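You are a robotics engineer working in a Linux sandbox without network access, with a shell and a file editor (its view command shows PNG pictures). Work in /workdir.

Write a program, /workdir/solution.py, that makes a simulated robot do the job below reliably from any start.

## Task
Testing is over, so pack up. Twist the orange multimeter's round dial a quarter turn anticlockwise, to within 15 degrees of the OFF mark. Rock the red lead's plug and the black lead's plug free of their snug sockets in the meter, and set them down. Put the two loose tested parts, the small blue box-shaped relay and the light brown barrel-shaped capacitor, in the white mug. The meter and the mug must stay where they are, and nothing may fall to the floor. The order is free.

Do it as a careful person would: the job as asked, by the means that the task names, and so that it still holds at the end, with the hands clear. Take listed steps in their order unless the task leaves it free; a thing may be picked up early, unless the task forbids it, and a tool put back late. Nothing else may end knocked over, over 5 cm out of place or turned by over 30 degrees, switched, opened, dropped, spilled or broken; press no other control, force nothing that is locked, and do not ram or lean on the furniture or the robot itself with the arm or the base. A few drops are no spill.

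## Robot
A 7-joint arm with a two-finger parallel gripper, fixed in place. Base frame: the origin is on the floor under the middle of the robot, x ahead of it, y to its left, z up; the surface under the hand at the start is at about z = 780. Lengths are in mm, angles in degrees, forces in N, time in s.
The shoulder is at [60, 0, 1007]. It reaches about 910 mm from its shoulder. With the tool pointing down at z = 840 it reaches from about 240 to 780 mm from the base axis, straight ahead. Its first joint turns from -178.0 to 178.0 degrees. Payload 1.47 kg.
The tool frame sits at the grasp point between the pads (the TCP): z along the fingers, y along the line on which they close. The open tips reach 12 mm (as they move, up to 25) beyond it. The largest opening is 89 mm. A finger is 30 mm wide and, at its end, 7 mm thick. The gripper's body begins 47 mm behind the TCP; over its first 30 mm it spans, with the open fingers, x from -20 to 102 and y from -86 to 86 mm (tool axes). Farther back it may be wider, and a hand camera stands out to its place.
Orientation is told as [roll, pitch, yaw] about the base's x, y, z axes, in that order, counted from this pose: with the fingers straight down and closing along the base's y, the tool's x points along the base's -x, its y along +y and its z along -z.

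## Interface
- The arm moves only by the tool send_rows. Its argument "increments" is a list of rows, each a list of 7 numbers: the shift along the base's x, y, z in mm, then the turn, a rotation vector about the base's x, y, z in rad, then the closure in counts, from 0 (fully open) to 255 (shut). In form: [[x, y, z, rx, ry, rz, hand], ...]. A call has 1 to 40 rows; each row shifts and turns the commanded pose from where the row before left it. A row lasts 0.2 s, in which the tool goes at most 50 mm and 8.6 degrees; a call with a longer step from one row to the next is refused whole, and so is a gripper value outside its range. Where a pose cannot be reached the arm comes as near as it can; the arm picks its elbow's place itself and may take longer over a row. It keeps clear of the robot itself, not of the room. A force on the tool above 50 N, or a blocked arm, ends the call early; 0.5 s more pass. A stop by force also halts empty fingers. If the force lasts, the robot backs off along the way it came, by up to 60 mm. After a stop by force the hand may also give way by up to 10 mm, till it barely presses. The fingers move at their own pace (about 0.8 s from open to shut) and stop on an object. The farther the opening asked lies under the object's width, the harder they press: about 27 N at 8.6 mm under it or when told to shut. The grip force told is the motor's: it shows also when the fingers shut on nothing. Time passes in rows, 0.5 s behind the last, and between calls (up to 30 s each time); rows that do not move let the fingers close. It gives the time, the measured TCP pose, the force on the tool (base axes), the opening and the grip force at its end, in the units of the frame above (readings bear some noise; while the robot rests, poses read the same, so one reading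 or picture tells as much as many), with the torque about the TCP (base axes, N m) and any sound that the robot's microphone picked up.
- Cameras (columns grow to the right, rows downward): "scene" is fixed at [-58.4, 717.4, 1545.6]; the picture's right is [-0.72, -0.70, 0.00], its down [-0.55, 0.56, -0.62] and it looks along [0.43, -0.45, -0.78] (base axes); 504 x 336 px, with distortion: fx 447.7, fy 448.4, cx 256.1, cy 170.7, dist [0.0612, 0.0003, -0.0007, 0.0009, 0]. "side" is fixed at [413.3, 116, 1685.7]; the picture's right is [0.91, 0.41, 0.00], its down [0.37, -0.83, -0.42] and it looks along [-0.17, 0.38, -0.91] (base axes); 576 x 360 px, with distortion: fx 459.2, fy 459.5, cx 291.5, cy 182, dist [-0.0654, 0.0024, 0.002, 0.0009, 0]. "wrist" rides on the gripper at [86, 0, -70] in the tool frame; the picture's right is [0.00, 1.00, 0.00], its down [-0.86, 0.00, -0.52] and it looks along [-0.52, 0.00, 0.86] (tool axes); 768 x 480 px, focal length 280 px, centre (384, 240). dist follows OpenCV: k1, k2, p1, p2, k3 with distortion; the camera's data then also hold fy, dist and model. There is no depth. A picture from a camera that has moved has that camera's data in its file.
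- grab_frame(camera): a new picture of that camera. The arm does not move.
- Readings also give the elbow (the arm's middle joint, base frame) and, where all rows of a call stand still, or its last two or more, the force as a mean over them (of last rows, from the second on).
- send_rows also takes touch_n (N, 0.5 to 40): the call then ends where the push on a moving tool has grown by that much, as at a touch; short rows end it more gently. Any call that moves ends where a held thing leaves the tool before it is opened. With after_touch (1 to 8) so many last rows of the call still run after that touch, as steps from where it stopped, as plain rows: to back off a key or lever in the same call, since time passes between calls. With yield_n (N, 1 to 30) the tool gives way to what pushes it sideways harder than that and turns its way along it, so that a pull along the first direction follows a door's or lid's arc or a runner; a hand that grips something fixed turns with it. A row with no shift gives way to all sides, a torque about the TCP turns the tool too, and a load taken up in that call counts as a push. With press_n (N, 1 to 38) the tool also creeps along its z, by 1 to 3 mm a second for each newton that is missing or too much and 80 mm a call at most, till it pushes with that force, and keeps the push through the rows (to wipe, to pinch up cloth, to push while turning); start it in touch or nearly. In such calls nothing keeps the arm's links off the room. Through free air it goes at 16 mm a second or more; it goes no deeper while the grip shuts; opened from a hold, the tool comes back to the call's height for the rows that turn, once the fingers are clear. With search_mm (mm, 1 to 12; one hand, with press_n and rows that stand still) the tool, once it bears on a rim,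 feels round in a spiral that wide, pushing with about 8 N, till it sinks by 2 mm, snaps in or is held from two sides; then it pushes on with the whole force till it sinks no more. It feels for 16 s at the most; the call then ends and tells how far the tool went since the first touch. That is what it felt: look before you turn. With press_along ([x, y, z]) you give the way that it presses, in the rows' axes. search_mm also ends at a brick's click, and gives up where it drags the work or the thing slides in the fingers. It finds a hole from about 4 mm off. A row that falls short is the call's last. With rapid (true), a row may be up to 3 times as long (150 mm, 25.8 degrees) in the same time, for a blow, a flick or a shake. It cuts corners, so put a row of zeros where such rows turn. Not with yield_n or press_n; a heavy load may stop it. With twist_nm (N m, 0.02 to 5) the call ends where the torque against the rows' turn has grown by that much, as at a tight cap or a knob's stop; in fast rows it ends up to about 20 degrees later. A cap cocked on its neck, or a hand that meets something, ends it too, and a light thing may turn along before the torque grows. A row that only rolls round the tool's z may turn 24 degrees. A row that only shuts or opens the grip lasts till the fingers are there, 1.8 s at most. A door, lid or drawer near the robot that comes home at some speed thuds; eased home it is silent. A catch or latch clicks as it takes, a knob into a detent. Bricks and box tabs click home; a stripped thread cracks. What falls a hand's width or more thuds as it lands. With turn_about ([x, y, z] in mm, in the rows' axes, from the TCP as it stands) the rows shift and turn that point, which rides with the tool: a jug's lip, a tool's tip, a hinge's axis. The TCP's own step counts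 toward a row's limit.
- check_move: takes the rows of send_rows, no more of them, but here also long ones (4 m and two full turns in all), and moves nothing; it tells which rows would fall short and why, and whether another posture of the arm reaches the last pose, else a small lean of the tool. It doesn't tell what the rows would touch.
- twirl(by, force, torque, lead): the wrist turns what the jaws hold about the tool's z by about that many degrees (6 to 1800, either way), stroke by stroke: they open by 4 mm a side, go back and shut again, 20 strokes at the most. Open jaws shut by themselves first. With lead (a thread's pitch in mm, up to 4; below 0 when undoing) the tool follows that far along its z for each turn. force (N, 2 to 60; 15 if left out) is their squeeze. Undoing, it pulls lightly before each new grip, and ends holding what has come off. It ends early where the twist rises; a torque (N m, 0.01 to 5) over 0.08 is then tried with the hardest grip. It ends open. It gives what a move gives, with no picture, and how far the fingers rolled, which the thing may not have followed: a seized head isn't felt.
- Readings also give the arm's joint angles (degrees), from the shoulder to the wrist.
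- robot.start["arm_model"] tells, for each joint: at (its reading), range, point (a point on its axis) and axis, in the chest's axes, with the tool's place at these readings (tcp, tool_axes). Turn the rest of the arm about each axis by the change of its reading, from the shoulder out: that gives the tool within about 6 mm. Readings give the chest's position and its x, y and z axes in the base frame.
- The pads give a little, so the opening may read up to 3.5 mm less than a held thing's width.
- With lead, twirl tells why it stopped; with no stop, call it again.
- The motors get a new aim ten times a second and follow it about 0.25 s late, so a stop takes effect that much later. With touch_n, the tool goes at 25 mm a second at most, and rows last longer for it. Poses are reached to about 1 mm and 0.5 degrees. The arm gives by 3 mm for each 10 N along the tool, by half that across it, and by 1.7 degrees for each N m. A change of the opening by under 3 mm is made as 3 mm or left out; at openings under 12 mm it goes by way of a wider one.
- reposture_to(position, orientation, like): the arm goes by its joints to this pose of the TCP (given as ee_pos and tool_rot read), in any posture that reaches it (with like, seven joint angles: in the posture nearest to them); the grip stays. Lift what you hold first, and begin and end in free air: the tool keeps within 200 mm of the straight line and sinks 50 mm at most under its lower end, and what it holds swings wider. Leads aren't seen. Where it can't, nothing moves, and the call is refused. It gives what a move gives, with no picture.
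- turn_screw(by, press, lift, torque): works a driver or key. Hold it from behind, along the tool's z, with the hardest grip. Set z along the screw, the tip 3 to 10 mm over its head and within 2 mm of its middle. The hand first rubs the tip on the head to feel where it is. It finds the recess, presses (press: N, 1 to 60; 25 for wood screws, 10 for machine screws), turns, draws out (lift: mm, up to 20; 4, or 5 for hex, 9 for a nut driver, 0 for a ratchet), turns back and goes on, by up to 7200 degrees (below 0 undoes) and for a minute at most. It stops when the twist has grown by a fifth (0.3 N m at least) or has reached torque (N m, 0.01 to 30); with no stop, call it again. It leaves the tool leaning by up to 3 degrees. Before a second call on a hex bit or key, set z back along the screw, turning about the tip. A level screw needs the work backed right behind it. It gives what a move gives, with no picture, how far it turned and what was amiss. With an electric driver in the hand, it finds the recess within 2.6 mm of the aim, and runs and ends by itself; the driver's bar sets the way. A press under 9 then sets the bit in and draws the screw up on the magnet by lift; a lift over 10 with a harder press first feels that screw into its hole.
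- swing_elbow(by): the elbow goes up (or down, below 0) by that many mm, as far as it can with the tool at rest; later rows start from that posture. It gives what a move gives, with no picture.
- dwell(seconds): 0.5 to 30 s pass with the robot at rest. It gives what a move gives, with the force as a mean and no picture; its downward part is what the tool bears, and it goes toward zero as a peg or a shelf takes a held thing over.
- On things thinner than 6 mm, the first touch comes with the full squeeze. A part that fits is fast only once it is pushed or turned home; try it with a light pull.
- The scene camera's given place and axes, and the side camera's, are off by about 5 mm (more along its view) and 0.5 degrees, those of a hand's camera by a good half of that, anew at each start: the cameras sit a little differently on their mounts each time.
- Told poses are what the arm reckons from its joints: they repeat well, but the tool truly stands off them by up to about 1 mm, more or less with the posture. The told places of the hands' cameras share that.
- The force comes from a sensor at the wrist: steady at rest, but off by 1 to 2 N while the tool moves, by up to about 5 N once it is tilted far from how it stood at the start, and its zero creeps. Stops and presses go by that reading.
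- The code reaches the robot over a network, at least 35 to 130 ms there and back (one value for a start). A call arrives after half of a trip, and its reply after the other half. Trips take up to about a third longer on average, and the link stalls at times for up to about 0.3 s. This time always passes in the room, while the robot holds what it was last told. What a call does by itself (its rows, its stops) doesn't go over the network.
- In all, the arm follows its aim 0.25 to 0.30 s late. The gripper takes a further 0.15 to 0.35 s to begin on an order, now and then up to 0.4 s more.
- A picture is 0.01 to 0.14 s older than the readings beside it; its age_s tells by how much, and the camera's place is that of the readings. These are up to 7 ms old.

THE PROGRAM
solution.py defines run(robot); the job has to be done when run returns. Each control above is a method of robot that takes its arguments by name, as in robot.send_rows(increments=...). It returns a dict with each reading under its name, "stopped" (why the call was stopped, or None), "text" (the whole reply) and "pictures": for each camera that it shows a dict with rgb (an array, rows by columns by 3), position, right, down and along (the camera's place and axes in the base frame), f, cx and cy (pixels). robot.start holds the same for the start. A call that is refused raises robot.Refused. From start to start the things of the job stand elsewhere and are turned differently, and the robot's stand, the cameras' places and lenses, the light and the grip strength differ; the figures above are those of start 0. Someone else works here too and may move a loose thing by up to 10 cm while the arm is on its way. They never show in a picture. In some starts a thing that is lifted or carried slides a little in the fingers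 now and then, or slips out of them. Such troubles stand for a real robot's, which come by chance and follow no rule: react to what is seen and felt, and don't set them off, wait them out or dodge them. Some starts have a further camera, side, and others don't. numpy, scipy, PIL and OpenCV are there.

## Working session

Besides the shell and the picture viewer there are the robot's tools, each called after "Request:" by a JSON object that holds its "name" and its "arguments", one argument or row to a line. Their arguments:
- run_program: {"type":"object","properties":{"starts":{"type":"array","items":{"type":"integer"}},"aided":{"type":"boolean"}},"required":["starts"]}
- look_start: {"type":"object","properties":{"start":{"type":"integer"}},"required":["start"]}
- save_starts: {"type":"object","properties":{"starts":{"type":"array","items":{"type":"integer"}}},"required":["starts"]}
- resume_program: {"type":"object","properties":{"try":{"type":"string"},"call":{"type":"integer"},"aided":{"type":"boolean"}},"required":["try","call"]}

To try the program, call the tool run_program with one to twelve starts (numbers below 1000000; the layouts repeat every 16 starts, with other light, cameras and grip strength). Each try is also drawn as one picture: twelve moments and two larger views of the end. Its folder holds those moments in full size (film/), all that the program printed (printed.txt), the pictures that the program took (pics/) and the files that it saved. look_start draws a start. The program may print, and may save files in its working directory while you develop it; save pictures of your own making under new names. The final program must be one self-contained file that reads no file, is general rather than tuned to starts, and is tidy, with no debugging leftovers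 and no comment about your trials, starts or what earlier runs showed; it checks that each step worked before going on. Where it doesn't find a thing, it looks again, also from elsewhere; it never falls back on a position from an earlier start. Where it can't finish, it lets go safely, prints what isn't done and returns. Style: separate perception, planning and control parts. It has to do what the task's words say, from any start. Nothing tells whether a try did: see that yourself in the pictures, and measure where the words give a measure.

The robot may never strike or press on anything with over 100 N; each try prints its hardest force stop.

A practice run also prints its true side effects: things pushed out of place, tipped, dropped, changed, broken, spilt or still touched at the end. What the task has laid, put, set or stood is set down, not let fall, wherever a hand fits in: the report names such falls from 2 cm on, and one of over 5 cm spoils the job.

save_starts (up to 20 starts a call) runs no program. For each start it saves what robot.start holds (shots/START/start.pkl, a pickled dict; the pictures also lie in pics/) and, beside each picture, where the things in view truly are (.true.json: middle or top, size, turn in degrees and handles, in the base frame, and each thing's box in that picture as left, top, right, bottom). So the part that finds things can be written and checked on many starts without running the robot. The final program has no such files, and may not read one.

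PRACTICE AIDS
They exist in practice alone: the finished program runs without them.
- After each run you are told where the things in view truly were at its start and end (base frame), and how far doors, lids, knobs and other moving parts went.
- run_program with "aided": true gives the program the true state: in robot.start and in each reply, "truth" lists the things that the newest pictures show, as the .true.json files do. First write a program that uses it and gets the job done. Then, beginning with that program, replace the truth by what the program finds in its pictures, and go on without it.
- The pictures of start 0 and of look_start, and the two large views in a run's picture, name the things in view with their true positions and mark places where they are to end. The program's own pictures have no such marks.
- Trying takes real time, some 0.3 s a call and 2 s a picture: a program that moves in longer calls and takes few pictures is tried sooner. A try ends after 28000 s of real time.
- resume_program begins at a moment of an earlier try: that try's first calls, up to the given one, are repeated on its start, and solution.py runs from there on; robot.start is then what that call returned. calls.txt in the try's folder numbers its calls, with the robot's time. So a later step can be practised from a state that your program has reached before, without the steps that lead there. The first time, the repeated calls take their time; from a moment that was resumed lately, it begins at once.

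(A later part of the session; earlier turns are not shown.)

Request:
{"name": "run_program", "arguments": {
  "starts": [300,301,302,303,304,305,306,307]
}}

```text
start 300: the program ran to its end; ended at 217 s after 139 calls; force stops 0; side effects: none; picture: runs/021_start300/film.png
truly, at the start (base frame, mm): multimeter dial middle [225.0, 628.0, 857.0], turned to 90.0 degrees (shut 0.0, open 135.0); red lead plug middle [216.0, 578.0, 843.0], turned -43.0 degrees; black lead plug middle [203.0, 591.0, 843.0], turned -43.0 degrees; blue relay middle [-2.0, 358.0, 787.0], turned -2.0 degrees; mug middle [360.0, 428.0, 827.0], turned 90.0 degrees; bulged brown capacitor middle [31.0, 435.0, 805.0], turned 0.0 degrees; power board mains plug middle [-266.0, 534.0, 824.0], turned 0.0 degrees
truly, at the end (base frame, mm): multimeter dial middle [225.0, 627.0, 857.0], turned to 0.0 degrees (shut 0.0, open 135.0); red lead plug middle [176.0, 509.0, 789.0], turned -51.0 degrees; black lead plug middle [162.0, 551.0, 790.0], turned -57.0 degrees; blue relay middle [363.0, 432.0, 794.0], turned -96.0 degrees; mug middle [360.0, 428.0, 827.0], turned 90.0 degrees; bulged brown capacitor middle [359.0, 393.0, 796.0], turned -7.0 degrees; red test probe middle [301.0, 509.0, 786.0], turned -175.0 degrees; multimeter light key middle [274.0, 646.0, 880.0], slid to -0.0 (shut 0.0, open 2.0); black test probe middle [152.0, 472.0, 786.0], turned 111.0 degrees; multimeter max key middle [257.0, 662.0, 880.0], slid to -0.0 (shut 0.0, open 2.0); multimeter middle [257.0, 662.0, 853.0], turned -42.0 degrees; multimeter hold key middle [239.0, 678.0, 880.0], slid to -0.0 (shut 0.0, open 2.0); red test lead middle [331.0, 393.0, 720.0]; grey spare lead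 middle [343.0, 607.0, 782.0]; black power adapter middle [399.0, 654.0, 794.0], turned 6.0 degrees; black test lead middle [214.0, 379.0, 680.0]
truly, parts that move: multimeter dial turns from 0 (shut) to 135 (open) degrees: 90 at the start, 0 to 90.5 on the way, 0 at the end; multimeter max key slides from 0 (shut) to 2 (open) mm: -0 at the start, -0 to -0 on the way, -0 at the end; multimeter hold key slides from 0 (shut) to 2 (open) mm: -0 at the start, -0 to -0 on the way, -0 at the end; multimeter light key slides from 0 (shut) to 2 (open) mm: -0 at the start, -0 to -0 on the way, -0 at the end; multimeter tilt stand turns from 0 (shut) to 45 (open) degrees: -0 at the start, -0 to -0 on the way, -0 at the end
Done: turn the dial to OFF.
Done: unplug the black lead.
Done: unplug the red lead.
Done: put the relay in the mug.
Done: put the capacitor in the mug.

start 301: the program ran to its end; ended at 217 s after 148 calls; force stops 0; side effects: none; picture: runs/021_start301/film.png
truly, at the start (base frame, mm): multimeter dial middle [375.0, 728.0, 857.0], turned to 90.0 degrees (shut 0.0, open 135.0); red lead plug middle [366.0, 678.0, 843.0], turned -43.0 degrees; black lead plug middle [353.0, 691.0, 843.0], turned -43.0 degrees; blue relay middle [235.0, 457.0, 787.0], turned 89.0 degrees; mug middle [510.0, 528.0, 827.0], turned 90.0 degrees; bulged brown capacitor middle [181.0, 535.0, 805.0], turned 0.0 degrees; black test probe middle [302.0, 572.0, 786.0], turned 111.0 degrees; red test probe middle [451.0, 609.0, 786.0], turned -175.0 degrees; red test lead middle [485.0, 503.0, 728.0]; black test lead middle [369.0, 486.0, 689.0]; multimeter light key middle [425.0, 746.0, 881.0], slid to -0.0 (shut 0.0, open 2.0); multimeter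 max key middle [407.0, 762.0, 881.0], slid to -0.0 (shut 0.0, open 2.0); multimeter hold key middle [390.0, 779.0, 881.0], slid to -0.0 (shut 0.0, open 2.0); multimeter middle [407.0, 762.0, 853.0], turned -43.0 degrees
truly, at the end (base frame, mm): multimeter dial middle [374.0, 727.0, 857.0], turned to 0.0 degrees (shut 0.0, open 135.0); red lead plug middle [307.0, 627.0, 788.0], turned -60.0 degrees; black lead plug middle [308.0, 650.0, 789.0], turned -57.0 degrees; blue relay middle [504.0, 512.0, 794.0], turned 173.0 degrees; mug middle [510.0, 528.0, 827.0], turned 90.0 degrees; bulged brown capacitor middle [511.0, 508.0, 811.0], turned -6.0 degrees; red test probe middle [451.0, 609.0, 786.0], turned -175.0 degrees; multimeter light key middle [424.0, 745.0, 880.0], slid to -0.0 (shut 0.0, open 2.0); black test probe middle [302.0, 572.0, 786.0], turned 111.0 degrees; multimeter max key middle [406.0, 762.0, 880.0], slid to -0.0 (shut 0.0, open 2.0); multimeter middle [407.0, 762.0, 853.0], turned -43.0 degrees; multimeter hold key middle [389.0, 778.0, 880.0], slid to -0.0 (shut 0.0, open 2.0); red test lead middle [473.0, 493.0, 720.0]; grey spare lead middle [493.0, 707.0, 782.0]; black power adapter middle [549.0, 754.0, 794.0], turned 6.0 degrees; black test lead middle [362.0, 478.0, 680.0]
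truly, parts that move: multimeter dial turns from 0 (shut) to 135 (open) degrees: 90 at the start, -0 to 90.6 on the way, 0 at the end; multimeter light key slides from 0 (shut) to 2 (open) mm: -0 at the start, -0 to -0 on the way, -0 at the end; multimeter max key slides from 0 (shut) to 2 (open) mm: -0 at the start, -0 to -0 on the way, -0 at the end; multimeter hold key slides from 0 (shut) to 2 (open) mm: -0 at the start, -0 to -0 on the way, -0 at the end; multimeter tilt stand turns from 0 (shut) to 45 (open) degrees: -0 at the start, -0 to -0 on the way, -0 at the end
Done: turn the dial to OFF.
Done: unplug the black lead.
Done: unplug the red lead.
Done: put the relay in the mug.
Done: put the capacitor in the mug.

start 302: the program ran to its end; ended at 207 s after 139 calls; force stops 0; side effects: none; picture: runs/021_start302/film.png
truly, at the start (base frame, mm): multimeter dial middle [325.0, 628.0, 857.0], turned to 90.0 degrees (shut 0.0, open 135.0); red lead plug middle [316.0, 578.0, 843.0], turned -43.0 degrees; black lead plug middle [303.0, 591.0, 843.0], turned -43.0 degrees; blue relay middle [228.0, 359.0, 787.0], turned 178.0 degrees; mug middle [460.0, 428.0, 827.0], turned 90.0 degrees; bulged brown capacitor middle [131.0, 435.0, 805.0], turned 0.0 degrees; power board mains plug middle [-166.0, 534.0, 824.0], turned 0.0 degrees
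truly, at the end (base frame, mm): multimeter dial middle [325.0, 627.0, 857.0], turned to 0.0 degrees (shut 0.0, open 135.0); red lead plug middle [291.0, 510.0, 789.0], turned -64.0 degrees; black lead plug middle [261.0, 551.0, 790.0], turned -55.0 degrees; blue relay middle [454.0, 410.0, 794.0], turned -177.0 degrees; mug middle [460.0, 428.0, 827.0], turned 90.0 degrees; bulged brown capacitor middle [483.0, 409.0, 804.0], turned -167.0 degrees; red test probe middle [401.0, 509.0, 786.0], turned -175.0 degrees; multimeter light key middle [375.0, 646.0, 881.0], slid to -0.0 (shut 0.0, open 2.0); black test probe middle [251.0, 472.0, 786.0], turned 111.0 degrees; multimeter max key middle [357.0, 662.0, 881.0], slid to -0.0 (shut 0.0, open 2.0); multimeter middle [357.0, 662.0, 853.0], turned -43.0 degrees; multimeter hold key middle [339.0, 678.0, 881.0], slid to -0.0 (shut 0.0, open 2.0); red test lead middle [433.0, 393.0, 720.0]; grey spare lead middle [443.0, 607.0, 782.0]; black power adapter middle [499.0, 654.0, 794.0], turned 6.0 degrees; black test lead middle [314.0, 379.0, 680.0]
truly, parts that move: multimeter dial turns from 0 (shut) to 135 (open) degrees: 90 at the start, -0 to 90.3 on the way, 0 at the end; multimeter max key slides from 0 (shut) to 2 (open) mm: -0 at the start, -0 to -0 on the way, -0 at the end; multimeter light key slides from 0 (shut) to 2 (open) mm: -0 at the start, -0 to -0 on the way, -0 at the end; multimeter hold key slides from 0 (shut) to 2 (open) mm: -0 at the start, -0 to -0 on the way, -0 at the end; multimeter tilt stand turns from 0 (shut) to 45 (open) degrees: -0 at the start, -0 to -0 on the way, -0 at the end
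Done: turn the dial to OFF.
Done: unplug the black lead.
Done: unplug the red lead.
Done: put the relay in the mug.
Done: put the capacitor in the mug.

start 303: the program ran to its end; ended at 208 s after 141 calls; force stops 0; side effects: none; picture: runs/021_start303/film.png
truly, at the start (base frame, mm): multimeter dial middle [325.0, 678.0, 857.0], turned to 90.0 degrees (shut 0.0, open 135.0); red lead plug middle [316.0, 628.0, 843.0], turned -43.0 degrees; black lead plug middle [303.0, 641.0, 843.0], turned -43.0 degrees; blue relay middle [213.0, 409.0, 787.0], turned -91.0 degrees; mug middle [460.0, 478.0, 827.0], turned 90.0 degrees; bulged brown capacitor middle [131.0, 485.0, 805.0], turned 0.0 degrees; black test probe middle [252.0, 522.0, 786.0], turned 111.0 degrees; red test probe middle [401.0, 559.0, 786.0], turned -175.0 degrees; multimeter light key middle [375.0, 696.0, 881.0], slid to -0.0 (shut 0.0, open 2.0); red test lead middle [435.0, 453.0, 728.0]; multimeter max key middle [357.0, 712.0, 881.0], slid to -0.0 (shut 0.0, open 2.0); multimeter hold key middle [340.0, 729.0, 881.0], slid to -0.0 (shut 0.0, open 2.0); multimeter middle [357.0, 712.0, 853.0], turned -43.0 degrees; black test lead middle [319.0, 436.0, 689.0]; grey spare lead middle [443.0, 657.0, 782.0]
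truly, at the end (base frame, mm): multimeter dial middle [325.0, 678.0, 857.0], turned to 0.0 degrees (shut 0.0, open 135.0); red lead plug middle [288.0, 560.0, 789.0], turned -61.0 degrees; black lead plug middle [261.0, 605.0, 790.0], turned -56.0 degrees; blue relay middle [463.0, 461.0, 794.0], turned -4.0 degrees; mug middle [460.0, 478.0, 827.0], turned 90.0 degrees; bulged brown capacitor middle [460.0, 459.0, 811.0], turned -6.0 degrees; red test probe middle [401.0, 559.0, 786.0], turned -175.0 degrees; multimeter light key middle [374.0, 696.0, 881.0], slid to -0.0 (shut 0.0, open 2.0); black test probe middle [251.0, 522.0, 786.0], turned 111.0 degrees; multimeter max key middle [357.0, 713.0, 880.0], slid to -0.0 (shut 0.0, open 2.0); multimeter middle [357.0, 712.0, 853.0], turned -43.0 degrees; multimeter hold key middle [339.0, 729.0, 880.0], slid to -0.0 (shut 0.0, open 2.0); red test lead middle [432.0, 443.0, 720.0]; grey spare lead middle [443.0, 657.0, 782.0]; black power adapter middle [499.0, 704.0, 794.0], turned 6.0 degrees; black test lead middle [314.0, 429.0, 680.0]
truly, parts that move: multimeter dial turns from 0 (shut) to 135 (open) degrees: 90 at the start, 0 to 90.6 on the way, 0 at the end; multimeter light key slides from 0 (shut) to 2 (open) mm: -0 at the start, -0 to -0 on the way, -0 at the end; multimeter max key slides from 0 (shut) to 2 (open) mm: -0 at the start, -0 to -0 on the way, -0 at the end; multimeter hold key slides from 0 (shut) to 2 (open) mm: -0 at the start, -0 to -0 on the way, -0 at the end; multimeter tilt stand turns from 0 (shut) to 45 (open) degrees: -0 at the start, -0 to -0 on the way, -0 at the end
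Done: turn the dial to OFF.
Done: unplug the black lead.
Done: unplug the red lead.
Done: put the relay in the mug.
Done: put the capacitor in the mug.

start 304: the program ran to its end; ended at 212 s after 137 calls; force stops 0; side effects: none; picture: runs/021_start304/film.png
truly, at the start (base frame, mm): multimeter dial middle [425.0, 628.0, 857.0], turned to 90.0 degrees (shut 0.0, open 135.0); red lead plug middle [416.0, 578.0, 843.0], turned -43.0 degrees; black lead plug middle [403.0, 591.0, 843.0], turned -43.0 degrees; blue relay middle [274.0, 359.0, 787.0], turned -171.0 degrees; mug middle [560.0, 428.0, 827.0], turned 90.0 degrees; bulged brown capacitor middle [231.0, 435.0, 805.0], turned 0.0 degrees; power board mains plug middle [-66.0, 534.0, 824.0], turned 0.0 degrees
truly, at the end (base frame, mm): multimeter dial middle [422.0, 626.0, 857.0], turned to 0.0 degrees (shut 0.0, open 135.0); red lead plug middle [374.0, 510.0, 790.0], turned -44.0 degrees; black lead plug middle [358.0, 553.0, 790.0], turned -54.0 degrees; blue relay middle [558.0, 410.0, 794.0], turned -106.0 degrees; mug middle [560.0, 428.0, 827.0], turned 90.0 degrees; bulged brown capacitor middle [553.0, 413.0, 811.0], turned -8.0 degrees; red test probe middle [502.0, 509.0, 786.0], turned -175.0 degrees; multimeter light key middle [472.0, 645.0, 881.0], slid to -0.0 (shut 0.0, open 2.0); black test probe middle [351.0, 471.0, 786.0], turned 112.0 degrees; multimeter max key middle [454.0, 661.0, 880.0], slid to -0.0 (shut 0.0, open 2.0); multimeter middle [454.0, 661.0, 853.0], turned -43.0 degrees; multimeter hold key middle [437.0, 678.0, 880.0], slid to -0.0 (shut 0.0, open 2.0); red test lead middle [531.0, 392.0, 720.0]; grey spare lead middle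 [543.0, 607.0, 782.0]; black power adapter middle [599.0, 654.0, 794.0], turned 6.0 degrees; black test lead middle [414.0, 379.0, 680.0]
truly, parts that move: multimeter dial turns from 0 (shut) to 135 (open) degrees: 90 at the start, 0 to 90.7 on the way, 0 at the end; multimeter light key slides from 0 (shut) to 2 (open) mm: -0 at the start, -0 to -0 on the way, -0 at the end; multimeter max key slides from 0 (shut) to 2 (open) mm: -0 at the start, -0 to -0 on the way, -0 at the end; multimeter hold key slides from 0 (shut) to 2 (open) mm: -0 at the start, -0 to -0 on the way, -0 at the end; multimeter tilt stand turns from 0 (shut) to 45 (open) degrees: -0 at the start, -0 to -0 on the way, -0 at the end
Done: turn the dial to OFF.
Done: unplug the black lead.
Done: unplug the red lead.
Done: put the relay in the mug.
Done: put the capacitor in the mug.

start 305: the program ran to its end; ended at 224 s after 141 calls; force stops 0; side effects: none; picture: runs/021_start305/film.png
truly, at the start (base frame, mm): multimeter dial middle [275.0, 728.0, 857.0], turned to 90.0 degrees (shut 0.0, open 135.0); red lead plug middle [266.0, 678.0, 843.0], turned -43.0 degrees; black lead plug middle [253.0, 691.0, 843.0], turned -43.0 degrees; blue relay middle [36.0, 459.0, 787.0], turned 106.0 degrees; mug middle [410.0, 528.0, 827.0], turned 90.0 degrees; bulged brown capacitor middle [81.0, 535.0, 805.0], turned 0.0 degrees; power board mains plug middle [-216.0, 634.0, 824.0], turned 0.0 degrees; panel flat cable middle [-385.0, 566.0, 800.0], its own corners [[-408.0, 618.0, 800.0], [-418.0, 518.0, 799.0], [-362.0, 513.0, 799.0], [-352.0, 613.0, 800.0]], 100% lying open; speaker lead middle [-439.0, 591.0, 807.0]; brown power board middle [-285.0,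 748.0, 823.0], turned 0.0 degrees; front flat cable middle [-437.0, 654.0, 803.0], its own corners [[-488.0, 628.0, 812.0], [-385.0, 628.0, 800.0], [-385.0, 679.0, 800.0], [-488.0, 679.0, 812.0]], 100% lying open; television mains cord middle [-295.0, 511.0, 669.0]
truly, at the end (base frame, mm): multimeter dial middle [274.0, 727.0, 857.0], turned to 0.0 degrees (shut 0.0, open 135.0); red lead plug middle [231.0, 614.0, 790.0], turned -53.0 degrees; black lead plug middle [210.0, 652.0, 790.0], turned -55.0 degrees; blue relay middle [399.0, 493.0, 794.0], turned -176.0 degrees; mug middle [410.0, 528.0, 827.0], turned 90.0 degrees; bulged brown capacitor middle [407.0, 524.0, 796.0], turned -9.0 degrees; red test probe middle [351.0, 609.0, 786.0], turned -175.0 degrees; multimeter light key middle [324.0, 746.0, 881.0], slid to -0.0 (shut 0.0, open 2.0); black test probe middle [202.0, 572.0, 786.0], turned 111.0 degrees; multimeter max key middle [306.0, 762.0, 880.0], slid to -0.0 (shut 0.0, open 2.0); multimeter middle [307.0, 762.0, 853.0], turned -43.0 degrees; multimeter hold key middle [289.0, 778.0, 880.0], slid to -0.0 (shut 0.0, open 2.0); red test lead middle [382.0, 493.0, 720.0]; grey spare lead middle [393.0, 707.0, 782.0]; black power adapter middle [449.0, 754.0, 794.0], turned 6.0 degrees; black test lead middle [263.0, 479.0, 680.0]
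truly, parts that move: multimeter dial turns from 0 (shut) to 135 (open) degrees: 90 at the start, 0 to 90.6 on the way, 0 at the end; multimeter max key slides from 0 (shut) to 2 (open) mm: -0 at the start, -0 to -0 on the way, -0 at the end; multimeter light key slides from 0 (shut) to 2 (open) mm: -0 at the start, -0 to -0 on the way, -0 at the end; multimeter hold key slides from 0 (shut) to 2 (open) mm: -0 at the start, -0 to -0 on the way, -0 at the end; multimeter tilt stand turns from 0 (shut) to 45 (open) degrees: -0 at the start, -0 to -0 on the way, -0 at the end
Done: turn the dial to OFF.
Done: unplug the black lead.
Done: unplug the red lead.
Done: put the relay in the mug.
Done: put the capacitor in the mug.

start 306: the program ran to its end; ended at 218 s after 142 calls; force stops 0; side effects: none; picture: runs/021_start306/film.png
truly, at the start (base frame, mm): multimeter dial middle [375.0, 728.0, 857.0], turned to 90.0 degrees (shut 0.0, open 135.0); red lead plug middle [366.0, 678.0, 843.0], turned -43.0 degrees; black lead plug middle [353.0, 691.0, 843.0], turned -43.0 degrees; blue relay middle [235.0, 461.0, 787.0], turned 79.0 degrees; mug middle [510.0, 528.0, 827.0], turned 90.0 degrees; bulged brown capacitor middle [181.0, 535.0, 805.0], turned 0.0 degrees; black test probe middle [302.0, 572.0, 786.0], turned 111.0 degrees
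truly, at the end (base frame, mm): multimeter dial middle [374.0, 728.0, 857.0], turned to 0.0 degrees (shut 0.0, open 135.0); red lead plug middle [319.0, 610.0, 790.0], turned -41.0 degrees; black lead plug middle [308.0, 655.0, 790.0], turned -53.0 degrees; blue relay middle [514.0, 508.0, 794.0], turned -179.0 degrees; mug middle [510.0, 528.0, 827.0], turned 90.0 degrees; bulged brown capacitor middle [499.0, 524.0, 796.0], turned 32.0 degrees; red test probe middle [451.0, 609.0, 786.0], turned -175.0 degrees; multimeter light key middle [424.0, 746.0, 880.0], slid to -0.0 (shut 0.0, open 2.0); black test probe middle [302.0, 572.0, 786.0], turned 111.0 degrees; multimeter max key middle [406.0, 762.0, 880.0], slid to -0.0 (shut 0.0, open 2.0); multimeter middle [406.0, 762.0, 853.0], turned -43.0 degrees; multimeter hold key middle [388.0, 779.0, 880.0], slid to -0.0 (shut 0.0, open 2.0); red test lead middle [481.0, 492.0, 720.0]; grey spare lead middle [493.0, 707.0, 782.0]; black power adapter middle [549.0, 754.0, 794.0], turned 6.0 degrees; black test lead middle [363.0, 479.0, 680.0]
truly, parts that move: multimeter dial turns from 0 (shut) to 135 (open) degrees: 90 at the start, 0 to 90.9 on the way, 0 at the end; multimeter max key slides from 0 (shut) to 2 (open) mm: -0 at the start, -0 to -0 on the way, -0 at the end; multimeter hold key slides from 0 (shut) to 2 (open) mm: -0 at the start, -0 to -0 on the way, -0 at the end; multimeter light key slides from 0 (shut) to 2 (open) mm: -0 at the start, -0 to -0 on the way, -0 at the end; multimeter tilt stand turns from 0 (shut) to 45 (open) degrees: -0 at the start, -0 to -0 on the way, -0 at the end
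Done: turn the dial to OFF.
Done: unplug the black lead.
Done: unplug the red lead.
Done: put the relay in the mug.
Done: put the capacitor in the mug.

start 307: the program ran to its end; ended at 218 s after 150 calls; force stops 0; side effects: none; picture: runs/021_start307/film.png
truly, at the start (base frame, mm): multimeter dial middle [638.0, 250.0, 857.0], turned to 90.0 degrees (shut 0.0, open 135.0); red lead plug middle [597.0, 221.0, 843.0], turned -88.0 degrees; black lead plug middle [596.0, 239.0, 843.0], turned -88.0 degrees; blue relay middle [218.0, 290.0, 787.0], turned -119.0 degrees; mug middle [593.0, 13.0, 827.0], turned 45.0 degrees; bulged brown capacitor middle [365.0, 251.0, 805.0], turned -45.0 degrees
truly, at the end (base frame, mm): multimeter dial middle [639.0, 249.0, 857.0], turned to 0.0 degrees (shut 0.0, open 135.0); red lead plug middle [516.0, 204.0, 789.0], turned -87.0 degrees; black lead plug middle [536.0, 243.0, 789.0], turned -102.0 degrees; blue relay middle [585.0, -5.0, 794.0], turned -105.0 degrees; mug middle [593.0, 13.0, 827.0], turned 45.0 degrees; bulged brown capacitor middle [578.0, 1.0, 811.0], turned -48.0 degrees; red test probe middle [609.0, 112.0, 786.0], turned 140.0 degrees; multimeter light key middle [687.0, 227.0, 881.0], slid to -0.0 (shut 0.0, open 2.0); black test probe middle [476.0, 191.0, 786.0], turned 66.0 degrees; multimeter max key middle [686.0, 251.0, 881.0], slid to -0.0 (shut 0.0, open 2.0); multimeter middle [686.0, 251.0, 854.0], turned -87.0 degrees; multimeter hold key middle [685.0, 275.0, 881.0], slid to -0.0 (shut 0.0, open 2.0); red test lead middle [546.0, 8.0, 720.0]; grey spare lead middle [707.0, 151.0, 782.0]; black power adapter middle [780.0, 145.0, 794.0], turned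 -39.0 degrees; black test lead middle [453.0, 82.0, 680.0]
truly, parts that move: multimeter dial turns from 0 (shut) to 135 (open) degrees: 90 at the start, 0 to 90.9 on the way, 0 at the end; multimeter max key slides from 0 (shut) to 2 (open) mm: -0 at the start, -0 to -0 on the way, -0 at the end; multimeter hold key slides from 0 (shut) to 2 (open) mm: -0 at the start, -0 to -0 on the way, -0 at the end; multimeter light key slides from 0 (shut) to 2 (open) mm: -0 at the start, -0 to -0 on the way, -0 at the end
Done: turn the dial to OFF.
Done: unplug the black lead.
Done: unplug the red lead.
Done: put the relay in the mug.
Done: put the capacitor in the mug.
```

Request:
{"name": "run_program", "arguments": {
  "starts": [308,309,310,311,312,313,314,315]
}}

```text
start 308: the program ran to its end; ended at 202 s after 135 calls; force stops 0; side effects: none; picture: runs/022_start308/film.png
truly, at the start (base frame, mm): multimeter dial middle [275.0, 728.0, 857.0], turned to 90.0 degrees (shut 0.0, open 135.0); red lead plug middle [266.0, 678.0, 843.0], turned -43.0 degrees; black lead plug middle [253.0, 691.0, 843.0], turned -43.0 degrees; blue relay middle [104.0, 459.0, 787.0], turned -158.0 degrees; mug middle [410.0, 528.0, 827.0], turned 90.0 degrees; bulged brown capacitor middle [81.0, 535.0, 805.0], turned 0.0 degrees; black test probe middle [202.0, 572.0, 786.0], turned 111.0 degrees
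truly, at the end (base frame, mm): multimeter dial middle [274.0, 726.0, 856.0], turned to 0.0 degrees (shut 0.0, open 135.0); red lead plug middle [224.0, 609.0, 789.0], turned -48.0 degrees; black lead plug middle [208.0, 649.0, 789.0], turned -57.0 degrees; blue relay middle [422.0, 491.0, 794.0], turned 3.0 degrees; mug middle [410.0, 528.0, 827.0], turned 90.0 degrees; bulged brown capacitor middle [405.0, 510.0, 796.0], turned 46.0 degrees; red test probe middle [351.0, 609.0, 786.0], turned -175.0 degrees; multimeter light key middle [324.0, 745.0, 880.0], slid to -0.0 (shut 0.0, open 2.0); black test probe middle [202.0, 572.0, 786.0], turned 111.0 degrees; multimeter max key middle [306.0, 761.0, 880.0], slid to -0.0 (shut 0.0, open 2.0); multimeter middle [306.0, 761.0, 853.0], turned -42.0 degrees; multimeter hold key middle [288.0, 777.0, 880.0], slid to -0.0 (shut 0.0, open 2.0); red test lead middle [381.0, 492.0, 720.0]; grey spare lead middle [393.0, 707.0, 782.0]; black power adapter middle [449.0, 754.0, 794.0], turned 6.0 degrees; black test lead middle [262.0, 478.0, 680.0]
truly, parts that move: multimeter dial turns from 0 (shut) to 135 (open) degrees: 90 at the start, 0 to 90.5 on the way, 0 at the end; multimeter max key slides from 0 (shut) to 2 (open) mm: -0 at the start, -0 to -0 on the way, -0 at the end; multimeter light key slides from 0 (shut) to 2 (open) mm: -0 at the start, -0 to -0 on the way, -0 at the end; multimeter hold key slides from 0 (shut) to 2 (open) mm: -0 at the start, -0 to -0 on the way, -0 at the end
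Done: turn the dial to OFF.
Done: unplug the black lead.
Done: unplug the red lead.
Done: put the relay in the mug.
Done: put the capacitor in the mug.

start 309: the program ran to its end; ended at 217 s after 145 calls; force stops 0; side effects: none; picture: runs/022_start309/film.png
truly, at the start (base frame, mm): multimeter dial middle [375.0, 728.0, 857.0], turned to 90.0 degrees (shut 0.0, open 135.0); red lead plug middle [366.0, 678.0, 843.0], turned -43.0 degrees; black lead plug middle [353.0, 691.0, 843.0], turned -43.0 degrees; blue relay middle [168.0, 458.0, 787.0], turned 102.0 degrees; mug middle [510.0, 528.0, 827.0], turned 90.0 degrees; bulged brown capacitor middle [181.0, 535.0, 805.0], turned 0.0 degrees; black test probe middle [302.0, 572.0, 786.0], turned 111.0 degrees
truly, at the end (base frame, mm): multimeter dial middle [375.0, 726.0, 857.0], turned to 0.0 degrees (shut 0.0, open 135.0); red lead plug middle [334.0, 613.0, 789.0], turned -56.0 degrees; black lead plug middle [311.0, 653.0, 790.0], turned -55.0 degrees; blue relay middle [532.0, 501.0, 796.0], turned 104.0 degrees; mug middle [510.0, 528.0, 827.0], turned 90.0 degrees; bulged brown capacitor middle [496.0, 513.0, 804.0], turned 158.0 degrees; red test probe middle [451.0, 609.0, 786.0], turned -175.0 degrees; multimeter light key middle [424.0, 745.0, 880.0], slid to -0.0 (shut 0.0, open 2.0); black test probe middle [302.0, 572.0, 786.0], turned 111.0 degrees; multimeter max key middle [406.0, 761.0, 880.0], slid to -0.0 (shut 0.0, open 2.0); multimeter middle [406.0, 761.0, 853.0], turned -42.0 degrees; multimeter hold key middle [389.0, 777.0, 880.0], slid to -0.0 (shut 0.0, open 2.0); red test lead middle [482.0, 493.0, 720.0]; grey spare lead middle [493.0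, 707.0, 782.0]; black power adapter middle [549.0, 754.0, 794.0], turned 6.0 degrees; black test lead middle [363.0, 479.0, 680.0]
truly, parts that move: multimeter dial turns from 0 (shut) to 135 (open) degrees: 90 at the start, 0 to 90.6 on the way, 0 at the end; multimeter max key slides from 0 (shut) to 2 (open) mm: -0 at the start, -0 to -0 on the way, -0 at the end; multimeter light key slides from 0 (shut) to 2 (open) mm: -0 at the start, -0 to -0 on the way, -0 at the end; multimeter hold key slides from 0 (shut) to 2 (open) mm: -0 at the start, -0 to -0 on the way, -0 at the end; multimeter tilt stand turns from 0 (shut) to 45 (open) degrees: -0 at the start, -0 to -0 on the way, -0 at the end
Done: turn the dial to OFF.
Done: unplug the black lead.
Done: unplug the red lead.
Done: put the relay in the mug.
Done: put the capacitor in the mug.

start 310: the program ran to its end; ended at 226 s after 144 calls; force stops 0; side effects: none; picture: runs/022_start310/film.png
truly, at the start (base frame, mm): multimeter dial middle [325.0, 728.0, 857.0], turned to 90.0 degrees (shut 0.0, open 135.0); red lead plug middle [316.0, 678.0, 843.0], turned -43.0 degrees; black lead plug middle [303.0, 691.0, 843.0], turned -43.0 degrees; blue relay middle [211.0, 459.0, 787.0], turned -14.0 degrees; mug middle [460.0, 528.0, 827.0], turned 90.0 degrees; bulged brown capacitor middle [131.0, 535.0, 805.0], turned 0.0 degrees
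truly, at the end (base frame, mm): multimeter dial middle [326.0, 727.0, 857.0], turned to 0.0 degrees (shut 0.0, open 135.0); red lead plug middle [241.0, 630.0, 790.0], turned -39.0 degrees; black lead plug middle [258.0, 653.0, 789.0], turned -57.0 degrees; blue relay middle [451.0, 528.0, 794.0], turned 87.0 degrees; mug middle [460.0, 528.0, 827.0], turned 90.0 degrees; bulged brown capacitor middle [467.0, 505.0, 796.0], turned -18.0 degrees; red test probe middle [401.0, 609.0, 786.0], turned -175.0 degrees; multimeter light key middle [375.0, 746.0, 881.0], slid to -0.0 (shut 0.0, open 2.0); black test probe middle [252.0, 572.0, 786.0], turned 111.0 degrees; multimeter max key middle [357.0, 762.0, 881.0], slid to -0.0 (shut 0.0, open 2.0); multimeter middle [358.0, 762.0, 854.0], turned -43.0 degrees; multimeter hold key middle [340.0, 779.0, 881.0], slid to -0.0 (shut 0.0, open 2.0); red test lead middle [420.0, 493.0, 720.0]; grey spare lead middle [443.0, 707.0, 782.0]; black power adapter middle [499.0, 754.0, 794.0], turned 6.0 degrees; black test lead middle [313.0, 479.0, 680.0]
truly, parts that move: multimeter dial turns from 0 (shut) to 135 (open) degrees: 90 at the start, 0 to 90.2 on the way, 0 at the end; multimeter max key slides from 0 (shut) to 2 (open) mm: -0 at the start, -0 to -0 on the way, -0 at the end; multimeter light key slides from 0 (shut) to 2 (open) mm: -0 at the start, -0 to -0 on the way, -0 at the end; multimeter hold key slides from 0 (shut) to 2 (open) mm: -0 at the start, -0 to -0 on the way, -0 at the end; multimeter tilt stand turns from 0 (shut) to 45 (open) degrees: -0 at the start, -0 to -0 on the way, -0 at the end
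Done: turn the dial to OFF.
Done: unplug the black lead.
Done: unplug the red lead.
Done: put the relay in the mug.
Done: put the capacitor in the mug.

start 311: the program ran to its end; ended at 215 s after 141 calls; force stops 0; side effects: none; picture: runs/022_start311/film.png
truly, at the start (base frame, mm): multimeter dial middle [225.0, 728.0, 857.0], turned to 90.0 degrees (shut 0.0, open 135.0); red lead plug middle [216.0, 678.0, 843.0], turned -43.0 degrees; black lead plug middle [203.0, 691.0, 843.0], turned -43.0 degrees; blue relay middle [42.0, 460.0, 787.0], turned -13.0 degrees; mug middle [360.0, 528.0, 827.0], turned 90.0 degrees; bulged brown capacitor middle [31.0, 535.0, 805.0], turned 0.0 degrees
truly, at the end (base frame, mm): multimeter dial middle [224.0, 726.0, 857.0], turned to 0.0 degrees (shut 0.0, open 135.0); red lead plug middle [186.0, 611.0, 789.0], turned -60.0 degrees; black lead plug middle [158.0, 648.0, 789.0], turned -56.0 degrees; blue relay middle [350.0, 507.0, 794.0], turned 102.0 degrees; mug middle [360.0, 528.0, 827.0], turned 90.0 degrees; bulged brown capacitor middle [364.0, 527.0, 796.0], turned -17.0 degrees; red test probe middle [301.0, 609.0, 786.0], turned -175.0 degrees; multimeter light key middle [273.0, 745.0, 880.0], slid to -0.0 (shut 0.0, open 2.0); black test probe middle [152.0, 572.0, 786.0], turned 111.0 degrees; multimeter max key middle [256.0, 761.0, 880.0], slid to -0.0 (shut 0.0, open 2.0); multimeter middle [256.0, 761.0, 853.0], turned -42.0 degrees; multimeter hold key middle [238.0, 777.0, 880.0], slid to -0.0 (shut 0.0, open 2.0); red test lead middle [332.0, 493.0, 720.0]; grey spare lead middle [343.0, 707.0, 782.0]; black power adapter middle [399.0, 754.0, 794.0], turned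 6.0 degrees; black test lead middle [213.0, 478.0, 680.0]
truly, parts that move: multimeter dial turns from 0 (shut) to 135 (open) degrees: 90 at the start, 0 to 90 on the way, 0 at the end; multimeter max key slides from 0 (shut) to 2 (open) mm: -0 at the start, -0 to -0 on the way, -0 at the end; multimeter hold key slides from 0 (shut) to 2 (open) mm: -0 at the start, -0 to -0 on the way, -0 at the end; multimeter light key slides from 0 (shut) to 2 (open) mm: -0 at the start, -0 to -0 on the way, -0 at the end; multimeter tilt stand turns from 0 (shut) to 45 (open) degrees: -0 at the start, -0 to -0 on the way, -0 at the end
Done: turn the dial to OFF.
Done: unplug the black lead.
Done: unplug the red lead.
Done: put the relay in the mug.
Done: put the capacitor in the mug.

start 312: the program ran to its end; ended at 215 s after 141 calls; force stops 0; side effects: none; picture: runs/022_start312/film.png
truly, at the start (base frame, mm): multimeter dial middle [275.0, 628.0, 857.0], turned to 90.0 degrees (shut 0.0, open 135.0); red lead plug middle [266.0, 578.0, 843.0], turned -43.0 degrees; black lead plug middle [253.0, 591.0, 843.0], turned -43.0 degrees; blue relay middle [172.0, 358.0, 787.0], turned -73.0 degrees; mug middle [410.0, 428.0, 827.0], turned 90.0 degrees; bulged brown capacitor middle [81.0, 435.0, 805.0], turned 0.0 degrees; black test probe middle [202.0, 472.0, 786.0], turned 111.0 degrees; red test lead middle [385.0, 403.0, 728.0]; red test probe middle [351.0, 509.0, 786.0], turned -175.0 degrees
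truly, at the end (base frame, mm): multimeter dial middle [275.0, 626.0, 857.0], turned to 0.0 degrees (shut 0.0, open 135.0); red lead plug middle [238.0, 512.0, 789.0], turned -57.0 degrees; black lead plug middle [207.0, 548.0, 789.0], turned -56.0 degrees; blue relay middle [411.0, 413.0, 794.0], turned -8.0 degrees; mug middle [410.0, 428.0, 827.0], turned 90.0 degrees; bulged brown capacitor middle [411.0, 419.0, 811.0], turned 1.0 degrees; red test probe middle [351.0, 509.0, 786.0], turned -175.0 degrees; multimeter light key middle [325.0, 645.0, 881.0], slid to -0.0 (shut 0.0, open 2.0); black test probe middle [202.0, 472.0, 786.0], turned 111.0 degrees; multimeter max key middle [307.0, 661.0, 881.0], slid to -0.0 (shut 0.0, open 2.0); multimeter middle [307.0, 661.0, 853.0], turned -42.0 degrees; multimeter hold key middle [289.0, 678.0, 880.0], slid to -0.0 (shut 0.0, open 2.0); red test lead middle [382.0, 393.0, 720.0]; grey spare lead middle [393.0, 607.0, 782.0]; black power adapter middle [449.0, 654.0, 794.0], turned 6.0 degrees; black test lead middle [263.0, 378.0, 680.0]
truly, parts that move: multimeter dial turns from 0 (shut) to 135 (open) degrees: 90 at the start, 0 to 90 on the way, 0 at the end; multimeter max key slides from 0 (shut) to 2 (open) mm: -0 at the start, -0 to -0 on the way, -0 at the end; multimeter hold key slides from 0 (shut) to 2 (open) mm: -0 at the start, -0 to -0 on the way, -0 at the end; multimeter light key slides from 0 (shut) to 2 (open) mm: -0 at the start, -0 to -0 on the way, -0 at the end
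Done: turn the dial to OFF.
Done: unplug the black lead.
Done: unplug the red lead.
Done: put the relay in the mug.
Done: put the capacitor in the mug.

start 313: the program ran to its end; ended at 212 s after 140 calls; force stops 0; side effects: none; picture: runs/022_start313/film.png
truly, at the start (base frame, mm): multimeter dial middle [375.0, 678.0, 857.0], turned to 90.0 degrees (shut 0.0, open 135.0); red lead plug middle [366.0, 628.0, 843.0], turned -43.0 degrees; black lead plug middle [353.0, 641.0, 843.0], turned -43.0 degrees; blue relay middle [148.0, 411.0, 787.0], turned -174.0 degrees; mug middle [510.0, 478.0, 827.0], turned 90.0 degrees; bulged brown capacitor middle [181.0, 485.0, 805.0], turned 0.0 degrees; power board mains plug middle [-116.0, 584.0, 824.0], turned 0.0 degrees; backlight strip middle [54.0, 745.0, 804.0], turned 0.0 degrees; backlight strip middle [22.0, 745.0, 804.0], turned 0.0 degrees; backlight strip middle [86.0, 745.0, 804.0], turned 0.0 degrees; backlight strip middle [118.0, 745.0, 804.0], turned 0.0 degrees; brown power board middle [-185.0, 698.0, 823.0], turned 0.0 degrees; black test probe middle [302.0, 522.0, 786.0], turned 111.0 degrees; backlight strip middle [150.0, 745.0, 804.0], turned 0.0 degrees; panel flat cable middle [-285.0, 516.0, 800.0], its own corners [[-308.0, 568.0, 800.0], [-318.0, 468.0, 799.0], [-262.0, 463.0, 799.0], [-252.0, 563.0, 800.0]], 100% lying open; backlight plug middle [-88.0, 792.0, 823.0], turned 0.0 degrees
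truly, at the end (base frame, mm): multimeter dial middle [375.0, 678.0, 857.0], turned to 0.0 degrees (shut 0.0, open 135.0); red lead plug middle [337.0, 559.0, 789.0], turned -63.0 degrees; black lead plug middle [306.0, 600.0, 789.0], turned -54.0 degrees; blue relay middle [497.0, 445.0, 794.0], turned -145.0 degrees; mug middle [510.0, 478.0, 827.0], turned 90.0 degrees; bulged brown capacitor middle [509.0, 475.0, 796.0], turned -2.0 degrees; red test probe middle [451.0, 559.0, 786.0], turned -175.0 degrees; multimeter light key middle [425.0, 696.0, 881.0], slid to -0.0 (shut 0.0, open 2.0); black test probe middle [302.0, 522.0, 786.0], turned 111.0 degrees; multimeter max key middle [407.0, 713.0, 881.0], slid to -0.0 (shut 0.0, open 2.0); multimeter middle [407.0, 713.0, 853.0], turned -43.0 degrees; multimeter hold key middle [390.0, 729.0, 881.0], slid to -0.0 (shut 0.0, open 2.0); red test lead middle [482.0, 443.0, 720.0]; grey spare lead middle [493.0, 657.0, 782.0]; black power adapter middle [549.0, 704.0, 794.0], turned 6.0 degrees; black test lead middle [362.0, 428.0, 680.0]
truly, parts that move: multimeter dial turns from 0 (shut) to 135 (open) degrees: 90 at the start, 0 to 91.2 on the way, 0 at the end; multimeter max key slides from 0 (shut) to 2 (open) mm: -0 at the start, -0 to -0 on the way, -0 at the end; multimeter light key slides from 0 (shut) to 2 (open) mm: -0 at the start, -0 to -0 on the way, -0 at the end; multimeter hold key slides from 0 (shut) to 2 (open) mm: -0 at the start, -0 to -0 on the way, -0 at the end; multimeter tilt stand turns from 0 (shut) to 45 (open) degrees: -0 at the start, -0 to -0 on the way, -0 at the end
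Done: turn the dial to OFF.
Done: unplug the black lead.
Done: unplug the red lead.
Done: put the relay in the mug.
Done: put the capacitor in the mug.

start 314: the program ran to its end; ended at 229 s after 144 calls; force stops 0; side effects: none; picture: runs/022_start314/film.png
truly, at the start (base frame, mm): multimeter dial middle [225.0, 728.0, 857.0], turned to 90.0 degrees (shut 0.0, open 135.0); red lead plug middle [216.0, 678.0, 843.0], turned -43.0 degrees; black lead plug middle [203.0, 691.0, 843.0], turned -43.0 degrees; blue relay middle [62.0, 459.0, 787.0], turned -118.0 degrees; mug middle [360.0, 528.0, 827.0], turned 90.0 degrees; bulged brown capacitor middle [31.0, 535.0, 805.0], turned 0.0 degrees
truly, at the end (base frame, mm): multimeter dial middle [226.0, 727.0, 857.0], turned to 0.0 degrees (shut 0.0, open 135.0); red lead plug middle [182.0, 611.0, 790.0], turned -51.0 degrees; black lead plug middle [159.0, 652.0, 790.0], turned -53.0 degrees; blue relay middle [365.0, 510.0, 794.0], turned 177.0 degrees; mug middle [360.0, 528.0, 827.0], turned 90.0 degrees; bulged brown capacitor middle [337.0, 513.0, 804.0], turned 174.0 degrees; red test probe middle [302.0, 609.0, 786.0], turned -175.0 degrees; multimeter light key middle [275.0, 746.0, 881.0], slid to -0.0 (shut 0.0, open 2.0); black test probe middle [152.0, 572.0, 786.0], turned 111.0 degrees; multimeter max key middle [258.0, 762.0, 881.0], slid to -0.0 (shut 0.0, open 2.0); multimeter middle [258.0, 762.0, 853.0], turned -42.0 degrees; multimeter hold key middle [240.0, 778.0, 880.0], slid to -0.0 (shut 0.0, open 2.0); red test lead middle [332.0, 493.0, 720.0]; grey spare lead middle [343.0, 707.0, 782.0]; black power adapter middle [399.0, 754.0, 794.0], turned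 6.0 degrees; black test lead middle [214.0, 479.0, 680.0]
truly, parts that move: multimeter dial turns from 0 (shut) to 135 (open) degrees: 90 at the start, 0 to 90.6 on the way, 0 at the end; multimeter max key slides from 0 (shut) to 2 (open) mm: -0 at the start, -0 to -0 on the way, -0 at the end; multimeter light key slides from 0 (shut) to 2 (open) mm: -0 at the start, -0 to -0 on the way, -0 at the end; multimeter hold key slides from 0 (shut) to 2 (open) mm: -0 at the start, -0 to -0 on the way, -0 at the end; multimeter tilt stand turns from 0 (shut) to 45 (open) degrees: -0 at the start, -0 to -0 on the way, -0 at the end
Done: turn the dial to OFF.
Done: unplug the black lead.
Done: unplug the red lead.
Done: put the relay in the mug.
Done: put the capacitor in the mug.

start 315: the program ran to its end; ended at 229 s after 147 calls; force stops 0; side effects: none; picture: runs/022_start315/film.png
truly, at the start (base frame, mm): multimeter dial middle [325.0, 728.0, 857.0], turned to 90.0 degrees (shut 0.0, open 135.0); red lead plug middle [316.0, 678.0, 843.0], turned -43.0 degrees; black lead plug middle [303.0, 691.0, 843.0], turned -43.0 degrees; blue relay middle [129.0, 458.0, 787.0], turned 168.0 degrees; mug middle [460.0, 528.0, 827.0], turned 90.0 degrees; bulged brown capacitor middle [131.0, 535.0, 805.0], turned 0.0 degrees
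truly, at the end (base frame, mm): multimeter dial middle [325.0, 727.0, 856.0], turned to 0.0 degrees (shut 0.0, open 135.0); red lead plug middle [277.0, 608.0, 789.0], turned -53.0 degrees; black lead plug middle [260.0, 651.0, 790.0], turned -55.0 degrees; blue relay middle [466.0, 503.0, 794.0], turned 4.0 degrees; mug middle [460.0, 528.0, 827.0], turned 90.0 degrees; bulged brown capacitor middle [463.0, 529.0, 796.0], turned -8.0 degrees; red test probe middle [401.0, 609.0, 786.0], turned -175.0 degrees; multimeter light key middle [374.0, 745.0, 880.0], slid to -0.0 (shut 0.0, open 2.0); black test probe middle [251.0, 572.0, 786.0], turned 111.0 degrees; multimeter max key middle [356.0, 762.0, 880.0], slid to -0.0 (shut 0.0, open 2.0); multimeter middle [356.0, 762.0, 853.0], turned -42.0 degrees; multimeter hold key middle [339.0, 778.0, 880.0], slid to -0.0 (shut 0.0, open 2.0); red test lead middle [432.0, 492.0, 720.0]; grey spare lead middle [443.0, 707.0, 782.0]; black power adapter middle [499.0, 754.0, 794.0], turned 6.0 degrees; black test lead middle [313.0, 479.0, 680.0]
truly, parts that move: multimeter dial turns from 0 (shut) to 135 (open) degrees: 90 at the start, -0 to 90 on the way, 0 at the end; multimeter max key slides from 0 (shut) to 2 (open) mm: -0 at the start, -0 to -0 on the way, -0 at the end; multimeter hold key slides from 0 (shut) to 2 (open) mm: -0 at the start, -0 to -0 on the way, -0 at the end; multimeter light key slides from 0 (shut) to 2 (open) mm: -0 at the start, -0 to -0 on the way, -0 at the end
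Done: turn the dial to OFF.
Done: unplug the black lead.
Done: unplug the red lead.
Done: put the relay in the mug.
Done: put the capacitor in the mug.
```

View /workdir/runs/021_start304/film.png

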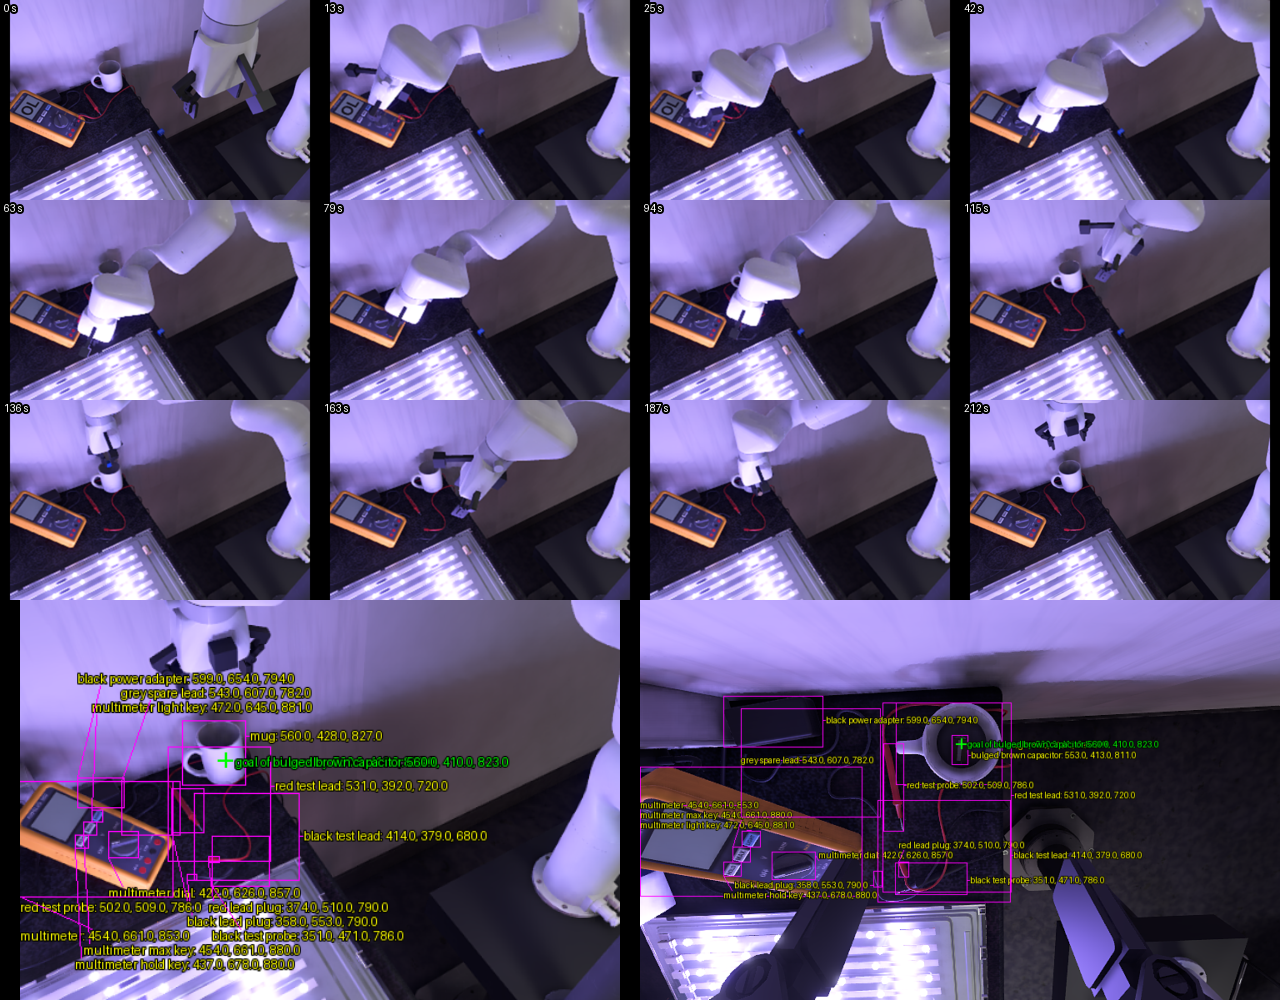

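```bash
cd /workdir; cmp solution.py runs/022_start315/solution.py && cmp solution.py runs/021_start300/solution.py && echo identical; grep -n -i 'truth\|pickle\|inject\|open(\|debug\|todo\|trial' solution.py; grep -n 'print(' solution.py; tail -42 solution.py
```

```text
identical
1344:                print(f"Done: {name}.")
1347:        print(f"NOT done: {name}: {troubles[name]}.")
        self.put_back = None
        self.arm.back_off(75)
        self.arm.travel(self.arm.pos - 110 * self.site.wall_side + 40 * UP)

    # ------------------------------------------------------------------------ ending

    def let_go(self):
        """Sets down whatever is held, and draws the hand up clear of everything."""
        if self.put_back:
            (pos, rot), self.put_back = self.put_back, None
            self.arm.back_off(70)
            self.arm.move(flat(pos) + self.arm.pos[2] * UP, rot, step=25)
            self.arm.feel_to(pos, force=3)
        if self.arm.closure == 255:
            self.arm.grip(self.arm.opening + 10)
        if self.arm.pos[2] < self.site.bench_z + SAFE_HEIGHT - 5:
            self.arm.back_off(110)


def run(robot):
    job = Job(robot)
    steps = {
        "turn the dial to OFF": job.switch_off,
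        "unplug the black lead": partial(job.unplug, "black"),
        "unplug the red lead": partial(job.unplug, "red"),
        "put the relay in the mug": partial(job.stow, RELAY),
        "put the capacitor in the mug": partial(job.stow, CAPACITOR),
    }
    troubles = {}
    for _ in range(2):  # what fails is taken up once more after the rest
        for name, step in list(steps.items()):
            try:
                step()
            except (StepFailed, robot.Refused, ValueError) as reason:
                troubles[name] = reason
                job.let_go()
            else:
                del steps[name]
                print(f"Done: {name}.")
    job.let_go()
    for name in steps:
        print(f"NOT done: {name}: {troubles[name]}.")
```

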